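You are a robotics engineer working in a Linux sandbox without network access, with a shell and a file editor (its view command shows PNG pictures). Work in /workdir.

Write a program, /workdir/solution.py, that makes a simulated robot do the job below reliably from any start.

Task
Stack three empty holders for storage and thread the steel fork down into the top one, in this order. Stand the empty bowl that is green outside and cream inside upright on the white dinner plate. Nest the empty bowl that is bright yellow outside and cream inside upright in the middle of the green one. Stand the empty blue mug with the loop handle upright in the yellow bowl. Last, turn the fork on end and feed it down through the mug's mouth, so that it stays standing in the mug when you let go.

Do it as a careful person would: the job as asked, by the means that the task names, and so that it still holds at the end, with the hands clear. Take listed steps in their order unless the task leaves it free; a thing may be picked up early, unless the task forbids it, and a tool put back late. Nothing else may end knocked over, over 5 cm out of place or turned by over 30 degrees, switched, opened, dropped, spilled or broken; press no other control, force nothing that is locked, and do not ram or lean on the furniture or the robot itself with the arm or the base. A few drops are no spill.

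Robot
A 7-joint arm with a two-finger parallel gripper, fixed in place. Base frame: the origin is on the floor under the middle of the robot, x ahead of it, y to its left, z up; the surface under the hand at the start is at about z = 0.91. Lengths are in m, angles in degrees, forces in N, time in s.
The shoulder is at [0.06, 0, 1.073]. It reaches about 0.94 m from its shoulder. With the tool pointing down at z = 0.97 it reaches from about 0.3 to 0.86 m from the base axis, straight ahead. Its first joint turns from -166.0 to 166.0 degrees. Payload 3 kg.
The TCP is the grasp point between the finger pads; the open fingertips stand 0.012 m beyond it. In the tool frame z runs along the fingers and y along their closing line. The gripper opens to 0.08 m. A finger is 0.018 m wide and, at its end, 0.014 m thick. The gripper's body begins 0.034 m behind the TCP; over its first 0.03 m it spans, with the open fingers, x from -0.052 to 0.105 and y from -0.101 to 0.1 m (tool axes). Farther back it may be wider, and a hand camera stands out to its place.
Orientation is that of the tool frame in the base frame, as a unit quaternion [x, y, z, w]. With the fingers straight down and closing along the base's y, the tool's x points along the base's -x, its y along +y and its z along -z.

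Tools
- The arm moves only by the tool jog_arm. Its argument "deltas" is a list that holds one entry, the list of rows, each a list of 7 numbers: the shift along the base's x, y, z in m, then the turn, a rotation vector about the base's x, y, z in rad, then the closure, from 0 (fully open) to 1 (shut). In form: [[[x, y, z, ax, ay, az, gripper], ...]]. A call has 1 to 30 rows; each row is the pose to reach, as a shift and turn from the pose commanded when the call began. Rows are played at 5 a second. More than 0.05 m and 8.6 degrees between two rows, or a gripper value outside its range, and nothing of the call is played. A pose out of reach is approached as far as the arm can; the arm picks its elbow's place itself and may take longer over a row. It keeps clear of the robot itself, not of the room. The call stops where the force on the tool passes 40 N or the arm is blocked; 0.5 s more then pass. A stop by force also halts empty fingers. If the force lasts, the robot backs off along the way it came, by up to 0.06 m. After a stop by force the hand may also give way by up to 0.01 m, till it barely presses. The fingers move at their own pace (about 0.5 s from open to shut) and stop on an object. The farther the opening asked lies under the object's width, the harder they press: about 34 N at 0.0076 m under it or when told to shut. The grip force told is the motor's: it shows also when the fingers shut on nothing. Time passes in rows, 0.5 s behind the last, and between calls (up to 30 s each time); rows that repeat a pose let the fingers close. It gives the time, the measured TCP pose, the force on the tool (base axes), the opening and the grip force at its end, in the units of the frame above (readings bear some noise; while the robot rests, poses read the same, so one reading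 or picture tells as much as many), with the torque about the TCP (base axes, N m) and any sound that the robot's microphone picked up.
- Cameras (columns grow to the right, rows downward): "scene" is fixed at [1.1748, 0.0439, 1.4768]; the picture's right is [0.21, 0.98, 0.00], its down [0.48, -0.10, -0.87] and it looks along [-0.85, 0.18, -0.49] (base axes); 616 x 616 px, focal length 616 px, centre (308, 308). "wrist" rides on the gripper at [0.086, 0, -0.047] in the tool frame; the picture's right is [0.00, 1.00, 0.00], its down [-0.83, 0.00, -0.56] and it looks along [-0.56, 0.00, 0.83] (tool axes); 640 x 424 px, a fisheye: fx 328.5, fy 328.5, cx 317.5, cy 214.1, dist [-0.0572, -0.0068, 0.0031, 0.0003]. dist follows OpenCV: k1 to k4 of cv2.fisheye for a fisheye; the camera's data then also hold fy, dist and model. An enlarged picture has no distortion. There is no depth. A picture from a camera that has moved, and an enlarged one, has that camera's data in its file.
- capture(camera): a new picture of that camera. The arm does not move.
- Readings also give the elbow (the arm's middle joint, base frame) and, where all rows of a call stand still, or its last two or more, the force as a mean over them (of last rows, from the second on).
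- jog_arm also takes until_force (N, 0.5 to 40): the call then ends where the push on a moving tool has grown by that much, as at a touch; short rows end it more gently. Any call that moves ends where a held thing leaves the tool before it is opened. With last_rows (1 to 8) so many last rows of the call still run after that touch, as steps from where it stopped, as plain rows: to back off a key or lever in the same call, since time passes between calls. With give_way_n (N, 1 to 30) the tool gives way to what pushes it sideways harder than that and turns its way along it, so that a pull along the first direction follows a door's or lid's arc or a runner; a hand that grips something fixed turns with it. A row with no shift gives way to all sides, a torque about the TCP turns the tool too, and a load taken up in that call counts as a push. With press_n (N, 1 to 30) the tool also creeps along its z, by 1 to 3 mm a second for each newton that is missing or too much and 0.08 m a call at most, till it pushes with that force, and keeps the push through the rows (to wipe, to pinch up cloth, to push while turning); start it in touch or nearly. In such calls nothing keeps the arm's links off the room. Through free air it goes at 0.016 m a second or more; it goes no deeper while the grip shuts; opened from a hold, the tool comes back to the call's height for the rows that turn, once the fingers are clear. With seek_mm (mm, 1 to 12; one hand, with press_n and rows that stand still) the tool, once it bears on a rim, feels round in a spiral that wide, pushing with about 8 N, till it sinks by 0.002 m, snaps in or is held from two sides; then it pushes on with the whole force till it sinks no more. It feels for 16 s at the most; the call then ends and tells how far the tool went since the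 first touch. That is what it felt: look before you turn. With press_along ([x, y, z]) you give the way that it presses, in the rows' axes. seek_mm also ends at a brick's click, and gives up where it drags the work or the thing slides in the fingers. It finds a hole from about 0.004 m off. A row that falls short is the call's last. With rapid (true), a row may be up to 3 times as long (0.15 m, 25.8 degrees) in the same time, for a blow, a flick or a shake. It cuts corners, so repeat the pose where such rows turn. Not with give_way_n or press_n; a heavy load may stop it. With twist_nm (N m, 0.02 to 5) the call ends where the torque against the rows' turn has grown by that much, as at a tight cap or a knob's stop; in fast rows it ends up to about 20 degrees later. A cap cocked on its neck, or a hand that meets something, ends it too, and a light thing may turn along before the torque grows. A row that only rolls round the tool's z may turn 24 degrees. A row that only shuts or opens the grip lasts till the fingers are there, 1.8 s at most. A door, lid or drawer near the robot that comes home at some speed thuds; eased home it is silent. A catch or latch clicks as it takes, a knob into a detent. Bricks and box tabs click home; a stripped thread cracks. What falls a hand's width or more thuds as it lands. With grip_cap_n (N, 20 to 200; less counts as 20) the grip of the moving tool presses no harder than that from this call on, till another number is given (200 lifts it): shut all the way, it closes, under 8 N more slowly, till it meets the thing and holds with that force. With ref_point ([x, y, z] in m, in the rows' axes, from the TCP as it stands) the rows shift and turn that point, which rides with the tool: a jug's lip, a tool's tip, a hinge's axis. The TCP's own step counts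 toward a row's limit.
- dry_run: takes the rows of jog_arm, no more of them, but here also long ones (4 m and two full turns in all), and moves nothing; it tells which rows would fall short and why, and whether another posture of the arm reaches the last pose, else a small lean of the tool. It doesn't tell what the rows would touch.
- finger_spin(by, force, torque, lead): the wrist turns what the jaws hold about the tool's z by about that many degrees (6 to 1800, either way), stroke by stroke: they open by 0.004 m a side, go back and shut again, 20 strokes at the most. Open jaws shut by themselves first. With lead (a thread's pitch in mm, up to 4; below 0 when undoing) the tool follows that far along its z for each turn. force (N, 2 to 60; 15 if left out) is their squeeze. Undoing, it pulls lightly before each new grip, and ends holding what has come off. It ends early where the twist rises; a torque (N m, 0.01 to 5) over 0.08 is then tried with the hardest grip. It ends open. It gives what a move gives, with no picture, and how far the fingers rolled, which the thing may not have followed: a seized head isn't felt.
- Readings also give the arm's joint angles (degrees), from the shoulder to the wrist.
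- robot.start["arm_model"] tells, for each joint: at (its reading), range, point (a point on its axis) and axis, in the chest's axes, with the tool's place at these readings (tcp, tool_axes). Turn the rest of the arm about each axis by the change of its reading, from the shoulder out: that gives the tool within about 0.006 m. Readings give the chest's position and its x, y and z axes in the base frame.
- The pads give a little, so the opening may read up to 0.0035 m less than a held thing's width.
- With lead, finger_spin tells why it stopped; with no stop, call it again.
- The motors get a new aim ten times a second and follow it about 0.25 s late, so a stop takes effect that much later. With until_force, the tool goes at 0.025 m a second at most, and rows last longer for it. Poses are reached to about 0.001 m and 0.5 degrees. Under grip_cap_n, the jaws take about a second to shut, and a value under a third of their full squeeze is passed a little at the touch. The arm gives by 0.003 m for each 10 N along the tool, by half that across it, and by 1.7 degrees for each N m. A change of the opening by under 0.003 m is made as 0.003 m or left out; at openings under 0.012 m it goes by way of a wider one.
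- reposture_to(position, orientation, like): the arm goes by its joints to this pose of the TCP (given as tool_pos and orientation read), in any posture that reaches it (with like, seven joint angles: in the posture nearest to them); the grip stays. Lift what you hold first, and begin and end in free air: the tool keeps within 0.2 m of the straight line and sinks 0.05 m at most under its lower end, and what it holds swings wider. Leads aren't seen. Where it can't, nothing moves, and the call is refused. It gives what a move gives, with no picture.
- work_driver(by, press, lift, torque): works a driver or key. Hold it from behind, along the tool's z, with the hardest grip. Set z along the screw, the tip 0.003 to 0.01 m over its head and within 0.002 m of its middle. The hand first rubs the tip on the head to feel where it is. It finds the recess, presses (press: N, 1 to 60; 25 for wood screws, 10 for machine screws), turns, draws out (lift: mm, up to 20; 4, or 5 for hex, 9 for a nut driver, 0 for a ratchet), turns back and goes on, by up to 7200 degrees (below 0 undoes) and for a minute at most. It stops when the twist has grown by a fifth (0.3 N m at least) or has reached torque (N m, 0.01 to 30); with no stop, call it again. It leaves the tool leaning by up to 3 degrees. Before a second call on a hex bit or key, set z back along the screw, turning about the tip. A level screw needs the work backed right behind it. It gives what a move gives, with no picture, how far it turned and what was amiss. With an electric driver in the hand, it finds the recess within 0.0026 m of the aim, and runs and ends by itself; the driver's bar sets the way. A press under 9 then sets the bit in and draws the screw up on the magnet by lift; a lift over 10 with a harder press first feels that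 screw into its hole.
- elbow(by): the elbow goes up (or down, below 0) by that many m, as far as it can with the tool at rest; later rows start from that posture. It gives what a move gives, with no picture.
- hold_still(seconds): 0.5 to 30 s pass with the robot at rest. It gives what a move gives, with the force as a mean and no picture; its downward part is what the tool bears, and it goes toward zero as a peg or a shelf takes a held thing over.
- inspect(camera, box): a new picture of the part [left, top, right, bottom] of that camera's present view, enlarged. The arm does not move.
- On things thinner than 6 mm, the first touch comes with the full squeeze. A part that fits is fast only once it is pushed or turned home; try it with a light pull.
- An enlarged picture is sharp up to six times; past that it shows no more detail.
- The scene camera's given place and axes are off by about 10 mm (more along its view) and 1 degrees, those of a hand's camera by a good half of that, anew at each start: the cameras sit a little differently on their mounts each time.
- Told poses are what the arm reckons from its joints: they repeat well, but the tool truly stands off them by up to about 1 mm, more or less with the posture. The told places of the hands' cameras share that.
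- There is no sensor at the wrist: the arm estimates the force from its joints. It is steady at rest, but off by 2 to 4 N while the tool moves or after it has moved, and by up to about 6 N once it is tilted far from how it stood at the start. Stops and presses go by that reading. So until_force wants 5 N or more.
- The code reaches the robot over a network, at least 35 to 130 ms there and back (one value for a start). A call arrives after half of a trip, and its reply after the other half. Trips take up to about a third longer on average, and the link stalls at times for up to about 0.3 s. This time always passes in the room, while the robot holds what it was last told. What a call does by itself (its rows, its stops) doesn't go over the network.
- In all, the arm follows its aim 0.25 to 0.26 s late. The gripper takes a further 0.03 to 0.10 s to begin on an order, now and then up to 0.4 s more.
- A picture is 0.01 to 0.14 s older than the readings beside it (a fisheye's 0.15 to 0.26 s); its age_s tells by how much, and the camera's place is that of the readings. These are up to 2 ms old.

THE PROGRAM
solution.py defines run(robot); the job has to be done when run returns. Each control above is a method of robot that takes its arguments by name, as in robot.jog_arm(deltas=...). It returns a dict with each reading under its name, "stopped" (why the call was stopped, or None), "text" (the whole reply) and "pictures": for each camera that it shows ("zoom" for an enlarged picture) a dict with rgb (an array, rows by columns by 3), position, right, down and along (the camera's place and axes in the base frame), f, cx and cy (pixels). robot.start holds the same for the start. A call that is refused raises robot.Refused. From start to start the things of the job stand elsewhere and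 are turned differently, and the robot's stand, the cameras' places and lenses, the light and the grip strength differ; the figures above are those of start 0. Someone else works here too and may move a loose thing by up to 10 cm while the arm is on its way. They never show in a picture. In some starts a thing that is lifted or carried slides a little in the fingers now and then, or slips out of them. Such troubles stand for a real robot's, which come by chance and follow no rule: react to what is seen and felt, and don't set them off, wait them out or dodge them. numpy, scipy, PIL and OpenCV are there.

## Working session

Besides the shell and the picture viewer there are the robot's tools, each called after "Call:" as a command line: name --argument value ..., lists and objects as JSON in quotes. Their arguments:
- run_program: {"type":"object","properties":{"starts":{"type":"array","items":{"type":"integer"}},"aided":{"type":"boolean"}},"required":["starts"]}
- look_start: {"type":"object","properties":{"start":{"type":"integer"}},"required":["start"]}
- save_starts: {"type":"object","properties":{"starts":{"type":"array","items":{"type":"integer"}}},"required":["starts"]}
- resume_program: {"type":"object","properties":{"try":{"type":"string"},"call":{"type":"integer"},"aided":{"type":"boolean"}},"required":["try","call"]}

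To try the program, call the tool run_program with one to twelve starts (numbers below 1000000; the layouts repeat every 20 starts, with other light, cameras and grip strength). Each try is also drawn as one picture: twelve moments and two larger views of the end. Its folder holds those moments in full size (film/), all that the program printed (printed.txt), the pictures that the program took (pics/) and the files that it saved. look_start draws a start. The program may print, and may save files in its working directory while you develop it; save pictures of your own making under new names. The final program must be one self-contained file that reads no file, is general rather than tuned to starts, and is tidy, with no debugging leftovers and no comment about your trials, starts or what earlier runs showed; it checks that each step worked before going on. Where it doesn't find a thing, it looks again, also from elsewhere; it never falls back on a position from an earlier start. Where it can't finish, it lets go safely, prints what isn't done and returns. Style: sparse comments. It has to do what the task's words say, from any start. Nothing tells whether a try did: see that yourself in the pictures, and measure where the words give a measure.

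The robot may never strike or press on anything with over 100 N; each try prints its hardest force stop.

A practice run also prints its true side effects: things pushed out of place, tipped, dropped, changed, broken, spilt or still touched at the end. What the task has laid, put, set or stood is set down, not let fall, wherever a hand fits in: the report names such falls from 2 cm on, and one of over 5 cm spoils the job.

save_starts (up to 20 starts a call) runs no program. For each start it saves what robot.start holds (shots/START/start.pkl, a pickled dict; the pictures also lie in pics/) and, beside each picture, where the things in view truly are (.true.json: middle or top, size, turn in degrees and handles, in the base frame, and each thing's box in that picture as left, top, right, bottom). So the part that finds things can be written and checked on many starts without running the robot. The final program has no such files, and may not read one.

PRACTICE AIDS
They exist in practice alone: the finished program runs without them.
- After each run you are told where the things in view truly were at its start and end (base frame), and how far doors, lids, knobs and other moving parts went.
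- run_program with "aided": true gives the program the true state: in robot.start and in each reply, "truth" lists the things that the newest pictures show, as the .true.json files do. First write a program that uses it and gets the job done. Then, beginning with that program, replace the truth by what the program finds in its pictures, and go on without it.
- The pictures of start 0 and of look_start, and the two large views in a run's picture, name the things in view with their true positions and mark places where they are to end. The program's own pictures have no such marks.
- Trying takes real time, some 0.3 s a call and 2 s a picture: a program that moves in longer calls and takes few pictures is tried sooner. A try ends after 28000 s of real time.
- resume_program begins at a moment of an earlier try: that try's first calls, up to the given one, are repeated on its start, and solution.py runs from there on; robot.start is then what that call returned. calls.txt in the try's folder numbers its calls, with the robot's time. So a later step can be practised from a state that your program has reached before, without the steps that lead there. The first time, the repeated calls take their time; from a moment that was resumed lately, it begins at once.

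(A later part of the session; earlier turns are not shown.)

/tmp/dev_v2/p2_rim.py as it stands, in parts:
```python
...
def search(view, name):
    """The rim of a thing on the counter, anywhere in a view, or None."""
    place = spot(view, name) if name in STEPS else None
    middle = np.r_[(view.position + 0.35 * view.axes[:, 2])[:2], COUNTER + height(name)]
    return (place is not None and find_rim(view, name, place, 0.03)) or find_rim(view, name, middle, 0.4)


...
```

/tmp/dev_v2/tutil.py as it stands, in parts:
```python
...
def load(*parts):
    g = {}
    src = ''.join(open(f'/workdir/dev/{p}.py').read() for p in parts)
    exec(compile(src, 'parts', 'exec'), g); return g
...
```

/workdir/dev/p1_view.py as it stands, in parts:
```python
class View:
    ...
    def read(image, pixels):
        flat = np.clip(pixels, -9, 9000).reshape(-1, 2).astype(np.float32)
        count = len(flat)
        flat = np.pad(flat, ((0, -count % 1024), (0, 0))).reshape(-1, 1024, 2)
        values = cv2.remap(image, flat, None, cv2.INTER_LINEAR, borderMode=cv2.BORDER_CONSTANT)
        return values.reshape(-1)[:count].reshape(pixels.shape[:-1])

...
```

Call:
run_program --starts '[13,14,15,16,17,18,19,20,21,25,26,28]' --aided true

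```text
start 13: the program ran to its end; ended at 281 s after 131 calls; force stops 0; side effects: none; picture: runs/023_start13/film.png
truly, at the start (base frame, m): cereal bowl middle [0.375, 0.587, 0.944], turned -45.0 degrees; dinner plate middle [0.559, 0.352, 0.922], turned 125.0 degrees; cereal bowl middle [0.728, 0.059, 0.944], turned -67.0 degrees; mug middle [0.269, 0.48, 0.957], turned 43.0 degrees; fork middle [0.128, 0.692, 0.921], turned -5.0 degrees
truly, at the end (base frame, m): cereal bowl middle [0.561, 0.355, 0.95], turned -85.0 degrees; dinner plate middle [0.559, 0.352, 0.922], turned 125.0 degrees; cereal bowl middle [0.565, 0.353, 0.975], turned -66.0 degrees; mug middle [0.576, 0.358, 1.002], turned 24.0 degrees; fork middle [0.57, 0.376, 1.041], turned -113.0 degrees; ramekin middle [0.817, 0.286, 0.939], turned -45.0 degrees
Trying again: the yellow bowl is no longer where it was
cpu 35

start 14: the program ran to its end; ended at 296 s after 149 calls; force stops 0; side effects: none; picture: runs/023_start14/film.png
truly, at the start (base frame, m): cereal bowl middle [0.375, 0.587, 0.944], turned -45.0 degrees; dinner plate middle [0.515, 0.4, 0.922], turned -48.0 degrees; cereal bowl middle [0.617, 0.135, 0.944], turned 85.0 degrees; mug middle [0.257, 0.467, 0.957], turned -10.0 degrees; fork middle [0.134, 0.694, 0.921], turned -99.0 degrees
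truly, at the end (base frame, m): cereal bowl middle [0.514, 0.398, 0.95], turned -68.0 degrees; dinner plate middle [0.516, 0.399, 0.922], turned -48.0 degrees; cereal bowl middle [0.514, 0.398, 0.975], turned 78.0 degrees; mug middle [0.526, 0.396, 1.002], turned -14.0 degrees; fork middle [0.535, 0.403, 1.042], turned -177.0 degrees
Trying again: the load slipped out of the fingers; Trying again: the load slipped out of the fingers
cpu 38

start 15: the program ran to its end; ended at 187 s after 81 calls; force stops 0; side effects: serving bowl broken; picture: runs/023_start15/film.png
truly, at the start (base frame, m): cereal bowl middle [0.424, 0.632, 0.944], turned -64.0 degrees; dinner plate middle [0.528, 0.394, 0.922], turned -45.0 degrees; cereal bowl middle [0.669, 0.103, 0.944], turned 133.0 degrees; mug middle [0.262, 0.512, 0.957], turned -35.0 degrees; fork middle [0.21, 0.783, 0.921], turned 141.0 degrees
truly, at the end (base frame, m): cereal bowl middle [0.53, 0.395, 0.95], turned -69.0 degrees; dinner plate middle [0.528, 0.394, 0.922], turned -45.0 degrees; cereal bowl middle [21.338, -9.416, -60.028], turned 123.0 degrees; mug middle [0.262, 0.512, 0.957], turned -35.0 degrees; fork middle [0.21, 0.783, 0.921], turned 141.0 degrees
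Trying again: the load slipped out of the fingers; Not done: yellow bowl, mug, fork (the yellow bowl can't be f
cpu 31

start 16: the program ran to its end; ended at 212 s after 103 calls; force stops 0; side effects: none; picture: runs/023_start16/film.png
truly, at the start (base frame, m): cereal bowl middle [0.4, 0.585, 0.944], turned 148.0 degrees; dinner plate middle [0.528, 0.323, 0.922], turned -45.0 degrees; cereal bowl middle [0.637, 0.073, 0.944], turned 51.0 degrees; mug middle [0.243, 0.488, 0.957], turned 142.0 degrees; fork middle [0.19, 0.577, 0.921], turned 52.0 degrees
truly, at the end (base frame, m): cereal bowl middle [0.531, 0.324, 0.95], turned 123.0 degrees; dinner plate middle [0.528, 0.323, 0.922], turned -45.0 degrees; cereal bowl middle [0.528, 0.323, 0.975], turned 87.0 degrees; mug middle [0.518, 0.329, 1.001], turned 145.0 degrees; fork middle [0.506, 0.325, 1.041], turned -15.0 degrees

cpu 34

start 17: the program ran to its end; ended at 208 s after 103 calls; force stops 0; side effects: none; picture: runs/023_start17/film.png
truly, at the start (base frame, m): cereal bowl middle [0.39, 0.615, 0.944], turned 132.0 degrees; dinner plate middle [0.564, 0.359, 0.922], turned -45.0 degrees; cereal bowl middle [0.73, 0.195, 0.944], turned -129.0 degrees; mug middle [0.244, 0.5, 0.957], turned -180.0 degrees; fork middle [0.176, 0.595, 0.921], turned 54.0 degrees
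truly, at the end (base frame, m): cereal bowl middle [0.561, 0.358, 0.95], turned 126.0 degrees; dinner plate middle [0.564, 0.359, 0.922], turned -45.0 degrees; cereal bowl middle [0.561, 0.356, 0.975], turned -127.0 degrees; mug middle [0.552, 0.347, 1.002], turned -142.0 degrees; fork middle [0.543, 0.362, 1.043], turned -9.0 degrees
truly, parts that move: top worktop unit drawer slides from 0 (shut) to 475 (open) mm: 0 at the start, 0 to 0 on the way, 0 at the end; left pan cupboard door turns from 0 (shut) to 108 (open) degrees: 0 at the start, 0 to 0 on the way, 0 at the end

cpu 31

start 18: the program ran to its end; ended at 226 s after 112 calls; force stops 0; side effects: none; picture: runs/023_start18/film.png
truly, at the start (base frame, m): cereal bowl middle [0.441, 0.561, 0.944], turned -138.0 degrees; dinner plate middle [0.528, 0.323, 0.922], turned -45.0 degrees; cereal bowl middle [0.674, 0.114, 0.944], turned -41.0 degrees; mug middle [0.222, 0.449, 0.957], turned -30.0 degrees; fork middle [0.258, 0.545, 0.921], turned -37.0 degrees
truly, at the end (base frame, m): cereal bowl middle [0.529, 0.323, 0.95], turned -159.0 degrees; dinner plate middle [0.528, 0.323, 0.922], turned -45.0 degrees; cereal bowl middle [0.53, 0.324, 0.975], turned -39.0 degrees; mug middle [0.54, 0.318, 1.002], turned -32.0 degrees; fork middle [0.551, 0.322, 1.042], turned 168.0 degrees; ramekin middle [0.817, 0.286, 0.939], turned -45.0 degrees
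Trying again: the yellow bowl is no longer where it was
cpu 34

start 19: the program ran to its end; ended at 268 s after 123 calls; force stops 0; side effects: none; picture: runs/023_start19/film.png
truly, at the start (base frame, m): cereal bowl middle [0.351, 0.612, 0.944], turned -158.0 degrees; dinner plate middle [0.475, 0.3, 0.922], turned -42.0 degrees; cereal bowl middle [0.655, 0.093, 0.944], turned -134.0 degrees; mug middle [0.194, 0.713, 0.957], turned 135.0 degrees; fork middle [0.088, 0.704, 0.921], turned -40.0 degrees
truly, at the end (base frame, m): cereal bowl middle [0.476, 0.298, 0.95], turned -171.0 degrees; dinner plate middle [0.475, 0.3, 0.922], turned -41.0 degrees; cereal bowl middle [0.475, 0.296, 0.975], turned -143.0 degrees; mug middle [0.466, 0.305, 1.001], turned 136.0 degrees; fork middle [0.456, 0.306, 1.041], turned -28.0 degrees
truly, parts that move: top worktop unit drawer slides from 0 (shut) to 475 (open) mm: 0 at the start, 0 to 0 on the way, 0 at the end; second worktop unit drawer slides from 0 (shut) to 475 (open) mm: 0 at the start, 0 to 0 on the way, 0 at the end

cpu 38

start 20: the program ran to its end; ended at 258 s after 128 calls; force stops 0; side effects: none; picture: runs/023_start20/film.png
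truly, at the start (base frame, m): cereal bowl middle [0.386, 0.482, 0.944], turned 161.0 degrees; dinner plate middle [0.528, 0.252, 0.922], turned -45.0 degrees; cereal bowl middle [0.686, 0.12, 0.944], turned -45.0 degrees; mug middle [0.203, 0.384, 0.957], turned 134.0 degrees; fork middle [0.191, 0.536, 0.921], turned -137.0 degrees; cheese bowl middle [0.346, 0.714, 0.946], turned -45.0 degrees
truly, at the end (base frame, m): cereal bowl middle [0.528, 0.255, 0.95], turned 148.0 degrees; dinner plate middle [0.528, 0.252, 0.922], turned -45.0 degrees; cereal bowl middle [0.525, 0.256, 0.975], turned -42.0 degrees; mug middle [0.519, 0.268, 1.0], turned 116.0 degrees; fork middle [0.5, 0.253, 1.04], turned -3.0 degrees
truly, parts that move: top worktop unit drawer slides from 0 (shut) to 475 (open) mm: 0 at the start, 0 to 0 on the way, 0 at the end; second worktop unit drawer slides from 0 (shut) to 475 (open) mm: 0 at the start, 0 to 0 on the way, 0 at the end; left pan cupboard door turns from 0 (shut) to 108 (open) degrees: 0 at the start, 0 to 0 on the way, 0 at the end
Trying again: the green bowl is no longer where it was
cpu 35

start 21: the program ran to its end; ended at 276 s after 127 calls; force stops 0; side effects: none; picture: runs/023_start21/film.png
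truly, at the start (base frame, m): cereal bowl middle [0.44, 0.571, 0.944], turned 137.0 degrees; dinner plate middle [0.564, 0.359, 0.922], turned -45.0 degrees; cereal bowl middle [0.708, 0.125, 0.944], turned 137.0 degrees; mug middle [0.254, 0.524, 0.957], turned -10.0 degrees; fork middle [0.166, 0.721, 0.921], turned 26.0 degrees
truly, at the end (base frame, m): cereal bowl middle [0.535, 0.363, 0.95], turned 124.0 degrees; dinner plate middle [0.564, 0.359, 0.922], turned -45.0 degrees; cereal bowl middle [0.531, 0.362, 0.975], turned 143.0 degrees; mug middle [0.254, 0.524, 0.957], turned -10.0 degrees; fork middle [0.166, 0.721, 0.921], turned 26.0 degrees
Trying again: the yellow bowl does not stand as it should; Trying again: the yellow bowl slipped out of the fingers; Trying again: the green bowl has left its place; Not done: green bowl, yellow bowl, mug, fork (the green bowl
cpu 35

start 25: the program ran to its end; ended at 274 s after 133 calls; force stops 0; side effects: none; picture: runs/023_start25/film.png
truly, at the start (base frame, m): cereal bowl middle [0.363, 0.602, 0.944], turned 147.0 degrees; dinner plate middle [0.474, 0.342, 0.922], turned -146.0 degrees; cereal bowl middle [0.653, 0.166, 0.944], turned -137.0 degrees; mug middle [0.232, 0.513, 0.957], turned -60.0 degrees; fork middle [0.141, 0.675, 0.921], turned -173.0 degrees
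truly, at the end (base frame, m): cereal bowl middle [0.472, 0.344, 0.95], turned 126.0 degrees; dinner plate middle [0.474, 0.342, 0.922], turned -146.0 degrees; cereal bowl middle [0.472, 0.346, 0.975], turned -128.0 degrees; mug middle [0.481, 0.338, 1.001], turned -56.0 degrees; fork middle [0.502, 0.356, 1.037], turned -177.0 degrees
truly, parts that move: top worktop unit drawer slides from 0 (shut) to 475 (open) mm: 0 at the start, 0 to 0 on the way, 0 at the end; left pan cupboard door turns from 0 (shut) to 108 (open) degrees: 0 at the start, 0 to 0 on the way, 0 at the end
Trying again: the mug is no longer where it was; Not done: fork (the mug has left its place)
cpu 37

start 26: the program ran to its end; ended at 258 s after 109 calls; force stops 0; side effects: mug tipped; mug was dropped, not set down; picture: runs/023_start26/film.png
truly, at the start (base frame, m): cereal bowl middle [0.316, 0.568, 0.944], turned -80.0 degrees; dinner plate middle [0.526, 0.354, 0.922], turned -44.0 degrees; cereal bowl middle [0.605, 0.068, 0.944], turned 141.0 degrees; mug middle [0.188, 0.409, 0.957], turned 28.0 degrees; fork middle [0.157, 0.597, 0.921], turned -134.0 degrees; ramekin middle [0.746, 0.286, 0.939], turned -45.0 degrees; chip bowl middle [0.87, 0.163, 0.953], turned -45.0 degrees
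truly, at the end (base frame, m): cereal bowl middle [0.526, 0.352, 0.95], turned -126.0 degrees; dinner plate middle [0.526, 0.354, 0.922], turned -44.0 degrees; cereal bowl middle [0.526, 0.353, 0.975], turned 139.0 degrees; mug middle [0.197, 0.548, 0.941], turned -24.0 degrees; fork middle [0.157, 0.597, 0.921], turned -134.0 degrees
Trying again: the load slipped out of the fingers; Not done: mug, fork (the mug can't be found standing upright
cpu 37

start 28: the program ran to its end; ended at 254 s after 122 calls; force stops 0; side effects: none; picture: runs/023_start28/film.png
truly, at the start (base frame, m): cereal bowl middle [0.403, 0.448, 0.944], turned 133.0 degrees; dinner plate middle [0.528, 0.252, 0.922], turned -45.0 degrees; cereal bowl middle [0.698, 0.071, 0.944], turned 45.0 degrees; mug middle [0.26, 0.357, 0.957], turned -85.0 degrees; fork middle [0.098, 0.515, 0.921], turned 105.0 degrees
truly, at the end (base frame, m): cereal bowl middle [0.526, 0.252, 0.95], turned 115.0 degrees; dinner plate middle [0.528, 0.252, 0.922], turned -45.0 degrees; cereal bowl middle [0.526, 0.253, 0.975], turned 51.0 degrees; mug middle [0.527, 0.241, 1.001], turned -90.0 degrees; fork middle [0.539, 0.235, 1.041], turned 117.0 degrees; ramekin middle [0.817, 0.216, 0.939], turned -45.0 degrees

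cpu 35
```

```bash
cd /workdir; for s in 15 21 26; do echo "== $s"; cut -c1-200 runs/023_start$s/trace.txt | tail -n +2 | grep -v -E "^ *[0-9]+ +[0-9.]+ check False"; done; echo == 25; tail -8 runs/023_start25/trace.txt | cut -c1-200; echo == 14; grep -B2 -A4 "!" runs/023_start14/trace.txt | cut -c1-220
```

```text
== 15
 22   67.9 pick  w 0.0042 yaw 139  green sup 0.79 tilt 0/1 e [-2.  0.  0.] |
 25   74.2 aim True w 0.0042 yaw 156  green sup 0.00 tilt 2/1 e [-1. -0. -2.] | plate sup 0.98 tilt 0/0 e [ 0. -1.  1.] |
 30   82.0 lower True w 0.0042 yaw 156  green sup 0.00 tilt 1/2 e [-1. -1. -1.] | plate sup 0.98 tilt 0/0 e [ 0. -1.  1.] |
 35   88.8 check True w 0.0204 yaw 150  green sup 0.97 tilt 0/0 e [-1. -0.  0.] |
 44  106.2 pick  w 0.0048 yaw 139  yellow sup 0.68 tilt 0/1 e [-1.  1. -1.] |
      ! call 45 stop stopped in row 9: the held thing left the tool; the commanded pose is now the measured one at [0.6578, 0.0783, 1.102] F [-1.5, 0.0, -0.1] w 0.0
Trying again: the load slipped out of the fingers
 48  112.7 put_back  w 0.0201 yaw 137 
      ~ yellow moved [ 20.67   -9.518 -60.973] tilt 144
 79  184.8 check raised Lost("the yellow bowl can't be found standing upright")
 81  187.1 put_back  w 0.0201 yaw 165 
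Not done: yellow bowl, mug, fork (the yellow bowl can't be found standing upright)
== 21
 22   71.5 pick  w 0.004 yaw 155  green sup 0.74 tilt 0/1 e [ 2.  0. -1.] |
 25   77.9 aim True w 0.004 yaw 140  green sup 0.00 tilt 1/1 e [ 2. -1. -3.] | plate sup 1.00 tilt 0/0 e [-0. -2.  1.] |
 30   85.8 lower True w 0.0032 yaw 140  green sup 0.00 tilt 0/2 e [ 1. -3.  0.] | plate sup 1.00 tilt 0/0 e [-0. -2.  1.] |
 35   92.8 check True w 0.0202 yaw 135  green sup 1.00 tilt 0/0 e [-0.  0.  0.] |
 44  110.5 pick  w 0.0032 yaw 107  yellow sup 0.96 tilt 0/1 e [-1.  2. -1.] |
 47  117.2 aim True w 0.0032 yaw 73  yellow sup 0.00 tilt 0/2 e [-2.  2. -2.] | green sup 0.96 tilt 0/0 e [-1.  0.  0.] |
 52  124.5 lower True w 0.0032 yaw 73  yellow sup 0.00 tilt 0/2 e [-2.  2. -1.] | green sup 0.96 tilt 0/0 e [-1.  0.  0.] |
      ~ yellow moved [0.009 0.004 0.002] tilt 8
Trying again: the yellow bowl does not stand as it should
 59  134.4 put_back  w 0.0202 yaw 74 
      ~ green moved [0.007 0.012 0.001] tilt 1
 68  153.0 pick  w 0.0097 yaw 74  yellow sup 0.70 tilt 9/33 e [ -8. -12. -23.] |
      ~ green moved [-0.036 -0.007 -0.001] tilt 0
 71  156.7 aim raised Trouble('the yellow bowl slipped out of the fingers')
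Trying again: the yellow bowl slipped out of the fingers
 74  161.2 put_back  w 0.02 yaw 73 
 78  170.3 check True w 0.02 yaw -37  yellow sup 0.61 tilt 0/0 e [1. 1. 0.] |
 85  182.2 pick  w 0.0047 yaw -24  yellow sup 0.79 tilt 0/0 e [1. 1. 0.] |
 88  185.9 aim raised Moved('the green bowl has left its place')
Trying again: the green bowl has left its place
 94  199.7 put_back  w 0.0196 yaw -23 
      ~ yellow moved [-0.03  -0.001 -0.098] tilt 0
125  273.0 check raised Lost("the green bowl can't be found standing upright")
127  275.6 put_back  w 0.0196 yaw 165 
Not done: green bowl, yellow bowl, mug, fork (the green bowl can't be found standing upright)
== 26
 22   71.1 pick  w 0.0032 yaw 189  green sup 0.84 tilt 0/2 e [-0.  1. -1.] |
 25   77.8 aim True w 0.0032 yaw 174  green sup 0.00 tilt 1/2 e [ 1.  1. -1.] | plate sup 1.00 tilt 0/0 e [-0. -1.  1.] |
 30   85.9 lower True w 0.0032 yaw 174  green sup 0.00 tilt 0/2 e [-0.  1. -2.] | plate sup 1.00 tilt 0/0 e [-0. -1.  1.] |
 35   92.8 check True w 0.0202 yaw 180  green sup 1.00 tilt 0/0 e [ 1. -1.  0.] |
 46  115.5 pick  w 0.0032 yaw 73  yellow sup 0.94 tilt 0/1 e [-0.  0. -1.] |
 49  122.1 aim True w 0.0032 yaw 40  yellow sup 0.00 tilt 1/2 e [-0.  0. -2.] | green sup 1.00 tilt 0/0 e [-1.  1.  0.] |
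 54  129.2 lower True w 0.0032 yaw 40  yellow sup 0.00 tilt 0/2 e [-1.  1. -2.] | green sup 1.00 tilt 0/1 e [-1.  1. -1.] |
 59  136.1 check True w 0.0202 yaw 45  yellow sup 0.98 tilt 0/0 e [-1.  1.  0.] |
 68  151.8 pick  w 0.0042 yaw 10  mug sup 1.00 tilt 0/0 e [ 1.  1. -0.] h -3 |
      ! call 69 stop stopped in row 9: the held thing left the tool; the commanded pose is now the measured one at [0.1919, 0.4663, 1.1151] F [-0.6, -1.2, 0.0] w 0.0
Trying again: the load slipped out of the fingers
 72  158.7 put_back  w 0.0199 yaw 14 
      ~ mug moved [ 0.011  0.136 -0.017] tilt 89
107  255.6 check raised Lost("the mug can't be found standing upright")
109  258.0 put_back  w 0.0199 yaw 165 
Not done: mug, fork (the mug can't be found standing upright)
== 25
122  254.1 check_fork  w 0.0097 yaw -41  fork sc 0.74 hold [50.  0. 46.] ang 29.2 e [ 2.  1. -4.] yaw 3 tilt 74/70 |
123  254.1 glance [0.51  0.33  1.048] w 0.0097 yaw -41 
129  267.5 stand_fork  w 0.0198 yaw -45 
      ~ fork moved [-0.005  0.01  -0.134] tilt 54
      standing score 0.75
131  270.9 fork_stands raised Lost('the mug has left its place')
133  273.6 put_back  w 0.0198 yaw -42 
Not done: fork (the mug has left its place)
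== 14
 15   53.5 check False w 0.08 yaw 180  green sup 1.00 tilt 0/0 e [-1. -1.  0.] |
 22   66.0 pick  w 0.0041 yaw 171  green sup 0.77 tilt 0/2 e [ 1.  1. -1.] |
      ! call 24 stop stopped in row 14: the held thing left the tool; the commanded pose is now the measured on at [0.5253, 0.329, 1.1009] F [-0.4, -0.1, -1.0] w 0.0
Trying again: the load slipped out of the fingers
 27   75.8 put_back  w 0.02 yaw 157 
      ~ green moved [ 0.158 -0.226  0.005] tilt 0
 29   78.1 check False w 0.02 yaw 150  green sup 0.98 tilt 0/0 e [-1.  0.  0.] |
--
 51  113.2 check False w 0.0202 yaw 165  yellow sup 1.00 tilt 0/0 e [-1. -0.  0.] |
 58  126.0 pick  w 0.0032 yaw 140  yellow sup 0.80 tilt 0/2 e [ 0.  1. -1.] |
      ! call 59 stop stopped in row 6: the held thing left the tool; the commanded pose is now the measured one at [0.5809, 0.0801, 1.0523] F [2.0, -2.3, -0.8] w 0.0
Trying again: the load slipped out of the fingers
 62  131.9 put_back  w 0.02 yaw 140 
      ~ yellow moved [ 0.013  0.02  -0.001] tilt 0
 66  140.6 check False w 0.02 yaw 37  yellow sup 0.68 tilt 0/0 e [-0.  0.  0.] |
```

View /workdir/runs/023_start15/film.png

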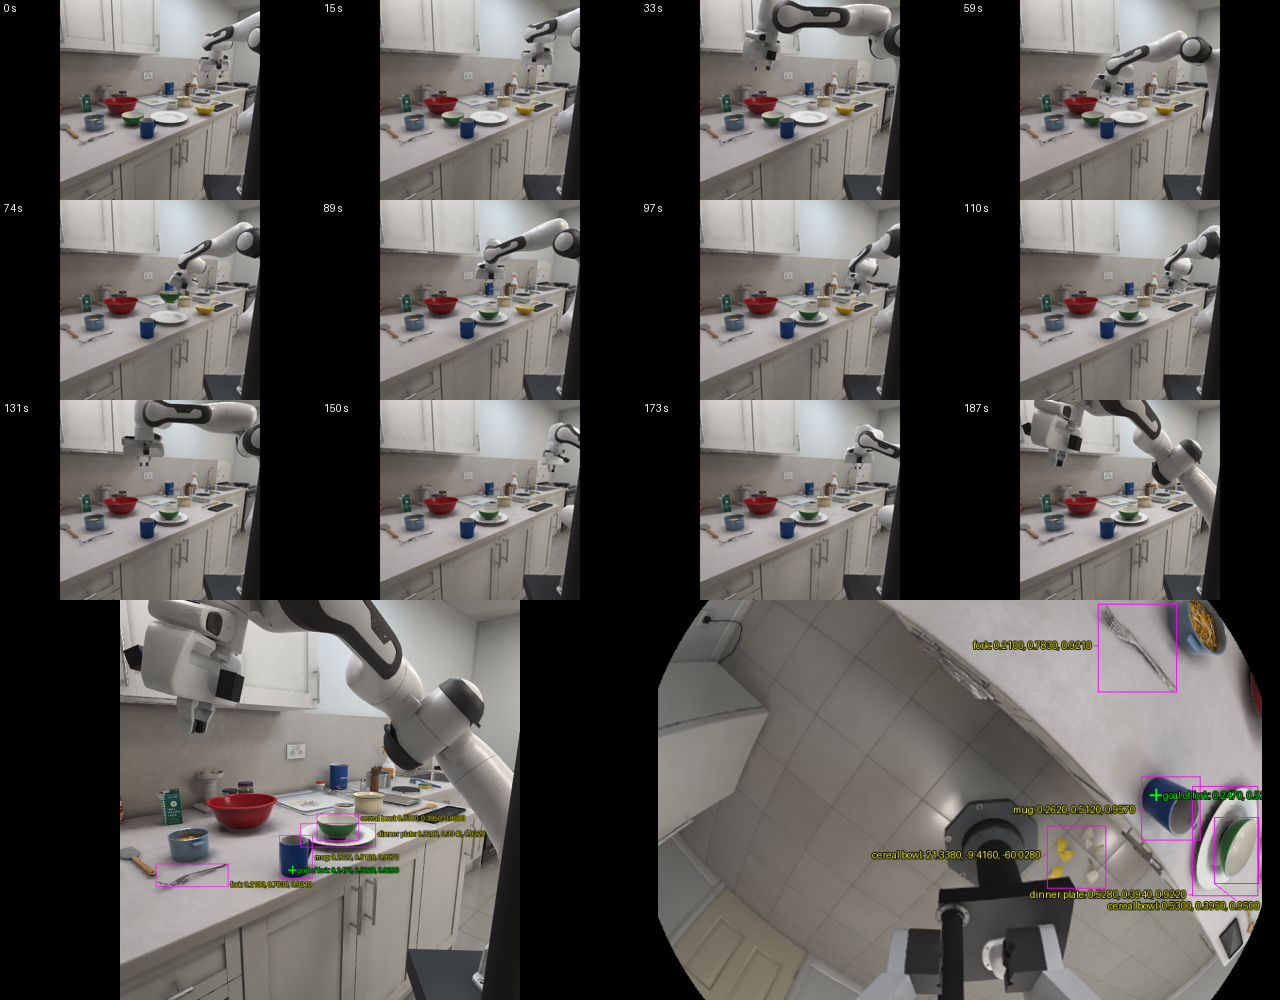

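```bash
cd /workdir && for f in runs/0{13,14,15,19,20,21,22,23}_*/trace.txt; do [ -f $f ] && python - $f <<'EOF'
import sys, re
L = open(sys.argv[1]).read().splitlines()
for i, l in enumerate(L):
    if 'held thing left' in l:
        prev = [x for x in L[:i] if re.match(r' *\d+ +[\d.]+ \w', x)][-1]
        nxt = [x for x in L[i:i + 8] if '~' in x]
        print(sys.argv[1][5:-10], '|', ' '.join(prev.split()[2:3] + prev.split('yaw')[1].split()[1:2]) if 'yaw' in prev else prev[:40], '| row', re.search(r'row (\d+)', l)[1], re.search(r'at (\[.*?\])', l)[1] if re.search(r'at (\[.*?\])', l) else '', '|', nxt[0].strip() if nxt else '')
EOF
done; ls runs/0{13,14,15,19,20,21,22,23}_*/trace.txt | wc -l
```

```text
015_start2 | plan_fork | row 6 [0.133, 0.7984, 0.9959] | ~ fork moved [-0.011  0.008  0.   ] tilt 0
015_start2 | plan_fork | row 6  | ~ fork moved [-0.011  0.008  0.   ] tilt 0
015_start2 |  89  202.9 pick_fork raised Trouble('sto | row 6  | ~ fork moved [-0.011  0.008  0.   ] tilt 0
015_start2 |  89  202.9 fetch_fork raised Trouble('st | row 6  | ~ fork moved [-0.011  0.008  0.   ] tilt 0
015_start2 | pick_fork fork | row 8 [0.1046, 0.6959, 1.0866] | ~ fork moved [-0.018 -0.1    0.   ] tilt 0
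015_start2 | pick_fork fork | row 8  | ~ fork moved [-0.018 -0.1    0.   ] tilt 0
015_start2 | 103  231.4 fetch_fork raised Trouble('st | row 8  | ~ fork moved [-0.018 -0.1    0.   ] tilt 0
015_start3 | aim green | row 6 [0.5046, -0.149, 1.072] | ~ green moved [-0.012 -0.009 -0.01 ] tilt 0
015_start3 | aim green | row 6  | ~ green moved [-0.012 -0.009 -0.01 ] tilt 0
015_start3 |  30   88.6 place raised Trouble('stopped | row 6  | ~ green moved [-0.012 -0.009 -0.01 ] tilt 0
021_start10 | check_fork fork | row 12 [0.2407, 0.6042, 1.1339] | 
021_start11 | pick yellow | row 5 [0.6467, 0.0667, 1.041] | 
021_start3 | aim yellow | row 4 [0.4807, -0.0596, 1.0446] | ~ green moved [ 0.006 -0.002  0.   ] tilt 0
021_start4 | pick green | row 5 [0.3849, 0.4778, 1.0454] | ~ green moved [-0.002 -0.012 -0.001] tilt 0
022_start3 | pick green | row 6 [0.641, 0.1002, 1.062] | ~ green moved [-0.008 -0.027 -0.001] tilt 0
023_start14 | pick green | row 14 [0.5253, 0.329, 1.1009] | ~ green moved [ 0.158 -0.226  0.005] tilt 0
023_start14 | pick yellow | row 6 [0.5809, 0.0801, 1.0523] | ~ yellow moved [ 0.013  0.02  -0.001] tilt 0
023_start15 | pick yellow | row 9 [0.6578, 0.0783, 1.102] | ~ yellow moved [ 20.67   -9.518 -60.973] tilt 144
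023_start26 | pick mug | row 9 [0.1919, 0.4663, 1.1151] | ~ mug moved [ 0.011  0.136 -0.017] tilt 89
32ls: cannot access 'runs/013_*/trace.txt': No such file or directory
ls: cannot access 'runs/014_*/trace.txt': No such file or directory
ls: cannot access 'runs/019_*/trace.txt': No such file or directory
ls: cannot access 'runs/020_*/trace.txt': No such file or directory
```

View /workdir/runs/023_start26/film.png

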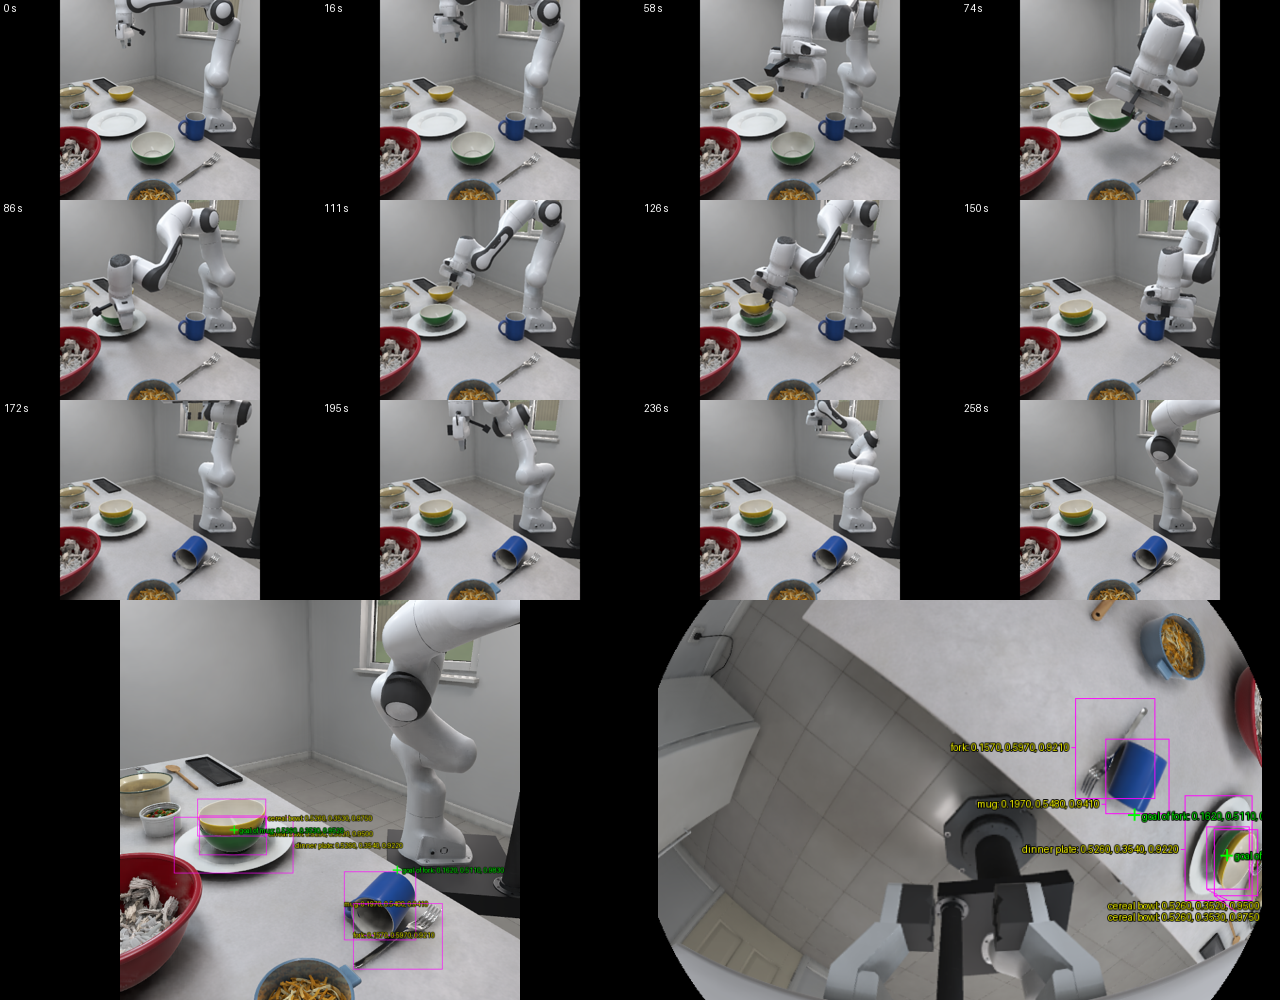

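```bash
cd /workdir && grep -h -E " (aim|lower) " runs/02{1,2,3}_*/trace.txt | awk '{split($11,a,"/"); split($12,b,"/"); print}' | grep -E "^ *[0-9]+ +[0-9.]+ (aim|lower) (True|False)" | python -c "
import sys,re
n=0
for l in sys.stdin:
    m=re.search(r'(\w+) sup [\d.]+ tilt (\d+)/(\d+) e \[(.*?)\]',l); n+=1
    e=[float(x) for x in m[4].split()]
    if int(m[3])>3 or max(map(abs,e))>3 or 'False' in l: print(l.strip()[:150])
print(n)"; grep -h "check_fork" runs/02{1,2,3}_*/trace.txt | grep -o -E "hold.*ang [0-9.-]+" | awk '{a=$NF; if (a>34||a<21) print}' | head -20
cat > dev/show.py <<'EOF'
import sys, pickle, numpy as np, cv2
L = {x['n']: x for x in pickle.load(open(f'/workdir/runs/{sys.argv[1]}/log.pkl', 'rb'))}
if len(sys.argv) == 2: print({n: x['by'][-2] for n, x in L.items()}); sys.exit()
ims = [cv2.resize(np.ascontiguousarray(L[int(n)]['pic']['rgb']), (480, 318), interpolation=cv2.INTER_AREA) for n in sys.argv[2:]]
for im, n in zip(ims, sys.argv[2:]): cv2.putText(im, n, (4, 16), 0, 0.6, (255, 255, 0), 2)
k = min(3, len(ims)); ims += [ims[0] * 0] * (-len(ims) % k)
cv2.imwrite('/tmp/a.png', np.vstack([np.hstack(ims[i:i + k]) for i in range(0, len(ims), k)])[..., ::-1])
EOF
python dev/show.py 023_start21 | cut -c150-900; grep -n -E "^ *(4[6-9]|5[0-9]|6[0-9]|7[01])\b" runs/023_start21/calls.txt | cut -c1-150 | head -30
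```

```text
64  144.6 aim True w 0.004 yaw 157  yellow sup 1.00 tilt 3/1 e [ 2. -0. -5.] | green sup 1.00 tilt 0/0 e [ 0. -2.  0.] |
33   88.8 aim True w 0.0034 yaw 156  green sup 0.92 tilt 2/2 e [-1. -0. -6.] | plate sup 0.93 tilt 0/0 e [-1.  1.  1.] |
38   96.7 lower True w 0.0032 yaw 157  green sup 0.92 tilt 2/2 e [-1. -0. -6.] | plate sup 0.93 tilt 0/0 e [-1.  1.  1.] |
55  128.7 aim True w 0.0034 yaw 73  yellow sup 0.92 tilt 3/4 e [ 0. -2.  5.] | green sup 1.00 tilt 0/0 e [-1.  1.  0.] |
39  104.1 aim True w 0.0032 yaw -7  green sup 0.78 tilt 2/2 e [ 3.  2. -4.] | plate sup 1.00 tilt 0/0 e [1. 2. 1.] |
44  112.3 lower True w 0.0032 yaw -7  green sup 0.78 tilt 0/3 e [ 2.  2. -4.] | plate sup 1.00 tilt 0/0 e [1. 2. 1.] |
48  114.9 aim True w 0.0032 yaw -64  yellow sup 0.67 tilt 0/2 e [-0. -0. -4.] | green sup 0.99 tilt 0/0 e [2. 0. 0.] |
53  121.7 lower True w 0.0032 yaw -63  yellow sup 0.67 tilt 0/3 e [-0.  0. -4.] | green sup 0.99 tilt 0/0 e [2. 0. 0.] |
75  159.4 lower True w 0.0043 yaw 122  mug sup 0.99 tilt 1/6 e [2. 4. 4.] h -0 | yellow sup 1.00 tilt 0/0 e [-1.  1.  0.] |
30   80.7 lower True w 0.0044 yaw 56  green sup 0.79 tilt 0/5 e [-3. -1. -2.] | plate sup 1.00 tilt 0/0 e [-1.  1.  1.] |
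28   81.8 aim True w 0.0034 yaw 157  green sup 0.00 tilt 1/2 e [-2.  0. -6.] | plate sup 0.98 tilt 0/0 e [-2. -0.  1.] |
33   90.0 lower True w 0.0034 yaw 157  green sup 0.00 tilt 1/4 e [-2. -1. -7.] | plate sup 0.98 tilt 0/0 e [-2. -0.  1.] |
25   75.6 aim True w 0.0032 yaw 156  green sup 0.00 tilt 1/2 e [ 2. -1. -4.] | plate sup 0.86 tilt 0/0 e [ 1. -2.  1.] |
127
hold [51.  1. 36.] ang 20.9
hold [20.  0. 72.] ang 63.1
hold [17.  0. 72.] ang 65.6
hold [14. -0. 70.] ang 68.9
hold [13.  1. 72.] ang 69.9
hold [38.  1. 50.] ang 36.1
hold [ 7.  1. 74.] ang 70.0
hold [ 7.  1. 83.] ang 73.0
d', 30: 'check_hold', 35: 'peer', 37: 'peer', 39: 'pick', 41: 'pick', 44: 'pick', 47: 'check_hold', 49: 'check_hold', 52: 'check_hold', 57: 'peer', 61: 'peer', 63: 'pick', 65: 'pick', 68: 'pick', 71: 'check_hold', 76: 'peer', 78: 'peer', 80: 'pick', 82: 'pick', 85: 'pick', 88: 'check_hold', 96: 'peer', 98: 'peer', 100: 'peer', 103: 'peer', 105: 'peer', 107: 'peer', 109: 'peer', 111: 'peer', 113: 'peer', 115: 'peer', 117: 'peer', 119: 'peer', 121: 'peer', 123: 'peer', 125: 'peer'}
46:46 117.2 s jog_arm
47:47 117.4 s capture
48:48 119.4 s jog_arm
49:49 119.6 s capture
50:50 121.3 s jog_arm
51:51 124.5 s jog_arm
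52:52 124.7 s capture
53:53 126.8 s jog_arm
54:54 128.2 s jog_arm
55:55 129.5 s jog_arm
56:56 131.7 s jog_arm
57:57 131.9 s capture
58:58 133.4 s jog_arm
59:59 134.4 s jog_arm
60:60 135.7 s jog_arm
61:61 135.8 s capture
62:62 139.2 s jog_arm
63:63 139.4 s capture
64:64 143.6 s jog_arm
65:65 143.8 s capture
66:66 146.6 s jog_arm
67:67 153.0 s jog_arm
68:68 153.1 s capture
69:69 155.4 s jog_arm
70:70 156.7 s jog_arm
71:71 156.8 s capture
```

```bash
cd /workdir && python dev/show.py 023_start21 49 52 57 61 65 68; python - <<'EOF'
import pickle, numpy as np
for x in pickle.load(open('/workdir/runs/023_start21/log.pkl','rb')):
    if 47 <= x['n'] <= 71: print(x['n'], x['pose'].round(3), x['w'], [(x['truth'][k]['centre'], x['truth'][k]['tilt']) for k in ('yellow','green')], np.round(x['rims']['yellow'],3).tolist())
EOF
grep -c . runs/02{1,2,3}_*/trace.txt >/dev/null; grep -h "check_fork" runs/02{1,2,3}_*/trace.txt | grep -E "ang (6|7)" | cut -c1-140; grep -l -E "check_fork.*ang (6|7)" runs/02{1,2,3}_*/trace.txt
```

```text
47 [4.96000e-01 3.40000e-01 1.10200e+00 1.07737e+02 6.70000e-02 1.94400e+01] 0.0032 [([0.565, 0.359, 1.077], 2), ([0.563, 0.36, 0.95], 0)] [[0.707, 0.126, 0.977], [0.008, 0.003, 1.0]]
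49 [  0.496   0.339   1.047 107.708  -0.314  19.162] 0.0032 [([0.564, 0.359, 1.022], 2), ([0.563, 0.36, 0.95], 0)] [[0.563, 0.361, 1.109], [-0.002, 0.001, 1.0]]
52 [  0.495   0.339   1.002 107.536   0.289  19.487] 0.0032 [([0.564, 0.358, 0.977], 2), ([0.563, 0.36, 0.95], 0)] [[0.562, 0.36, 1.054], [0.006, -0.004, 1.0]]
57 [ 5.61000e-01  3.64000e-01  1.19800e+00  1.07483e+02  9.84900e+00
 -3.60000e-02] 0.0202 [([0.573, 0.362, 0.979], 8), ([0.564, 0.358, 0.95], 0)] [[0.562, 0.36, 1.01], [-0.008, 0.003, 1.0]]
61 [  0.566   0.364   1.203 107.658  10.233  -0.194] 0.0202 [([0.573, 0.362, 0.979], 8), ([0.564, 0.358, 0.95], 0)] [[0.567, 0.36, 1.013], [-0.173, -0.057, 0.983]]
63 [5.02000e-01 3.39000e-01 1.11200e+00 1.07228e+02 1.40000e-02 2.90840e+01] 0.0362 [([0.573, 0.362, 0.979], 8), ([0.564, 0.358, 0.95], 0)] [[0.567, 0.36, 1.013], [-0.167, -0.052, 0.985]]
65 [  0.481   0.333   1.035 107.633  -1.687  28.354] 0.0362 [([0.573, 0.362, 0.979], 8), ([0.564, 0.358, 0.95], 0)] [[0.567, 0.36, 1.013], [-0.141, -0.072, 0.987]]
68 [  0.502   0.34    0.996 107.655  -0.981  27.389] 0.0097 [([0.575, 0.372, 1.003], 33), ([0.571, 0.37, 0.951], 1)] [[0.567, 0.36, 1.014], [-0.134, -0.067, 0.989]]
71 [  0.496   0.339   1.096 107.47    0.134  19.093] 0.0 [([0.533, 0.361, 0.975], 0), ([0.535, 0.363, 0.95], 0)] [[0.568, 0.36, 1.013], [-0.134, -0.06, 0.989]]
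 92  191.6 check_fork  w 0.0097 yaw -9  fork sc 0.82 hold [20.  0. 72.] ang 63.1 e [-3.  1.  1.] yaw 0 tilt 38/37 |
 94  198.3 check_fork  w 0.0097 yaw 41  fork sc 0.72 hold [17.  0. 72.] ang 65.6 e [-2. -1.  2.] yaw -0 tilt 72/72 |
100  202.2 check_fork  w 0.01 yaw 72  fork sc 0.65 hold [14. -0. 70.] ang 68.9 e [ 1. -2.  4.] yaw 0 tilt 44/44 |
103  210.7 check_fork  w 0.01 yaw -41  fork sc 0.66 hold [13.  1. 72.] ang 69.9 e [0. 4. 3.] yaw -1 tilt 71/70 |
111  233.3 check_fork  w 0.0101 yaw -118  fork sc 0.74 hold [ 7.  1. 74.] ang 70.0 e [ 0. -2.  5.] yaw -0 tilt 45/49 |
113  238.4 check_fork  w 0.0101 yaw -84  fork sc 0.63 hold [ 7.  1. 83.] ang 73.0 e [-1. -1. -3.] yaw -1 tilt 73/74 |
runs/022_start4/trace.txt
runs/023_start18/trace.txt
runs/023_start28/trace.txt
```

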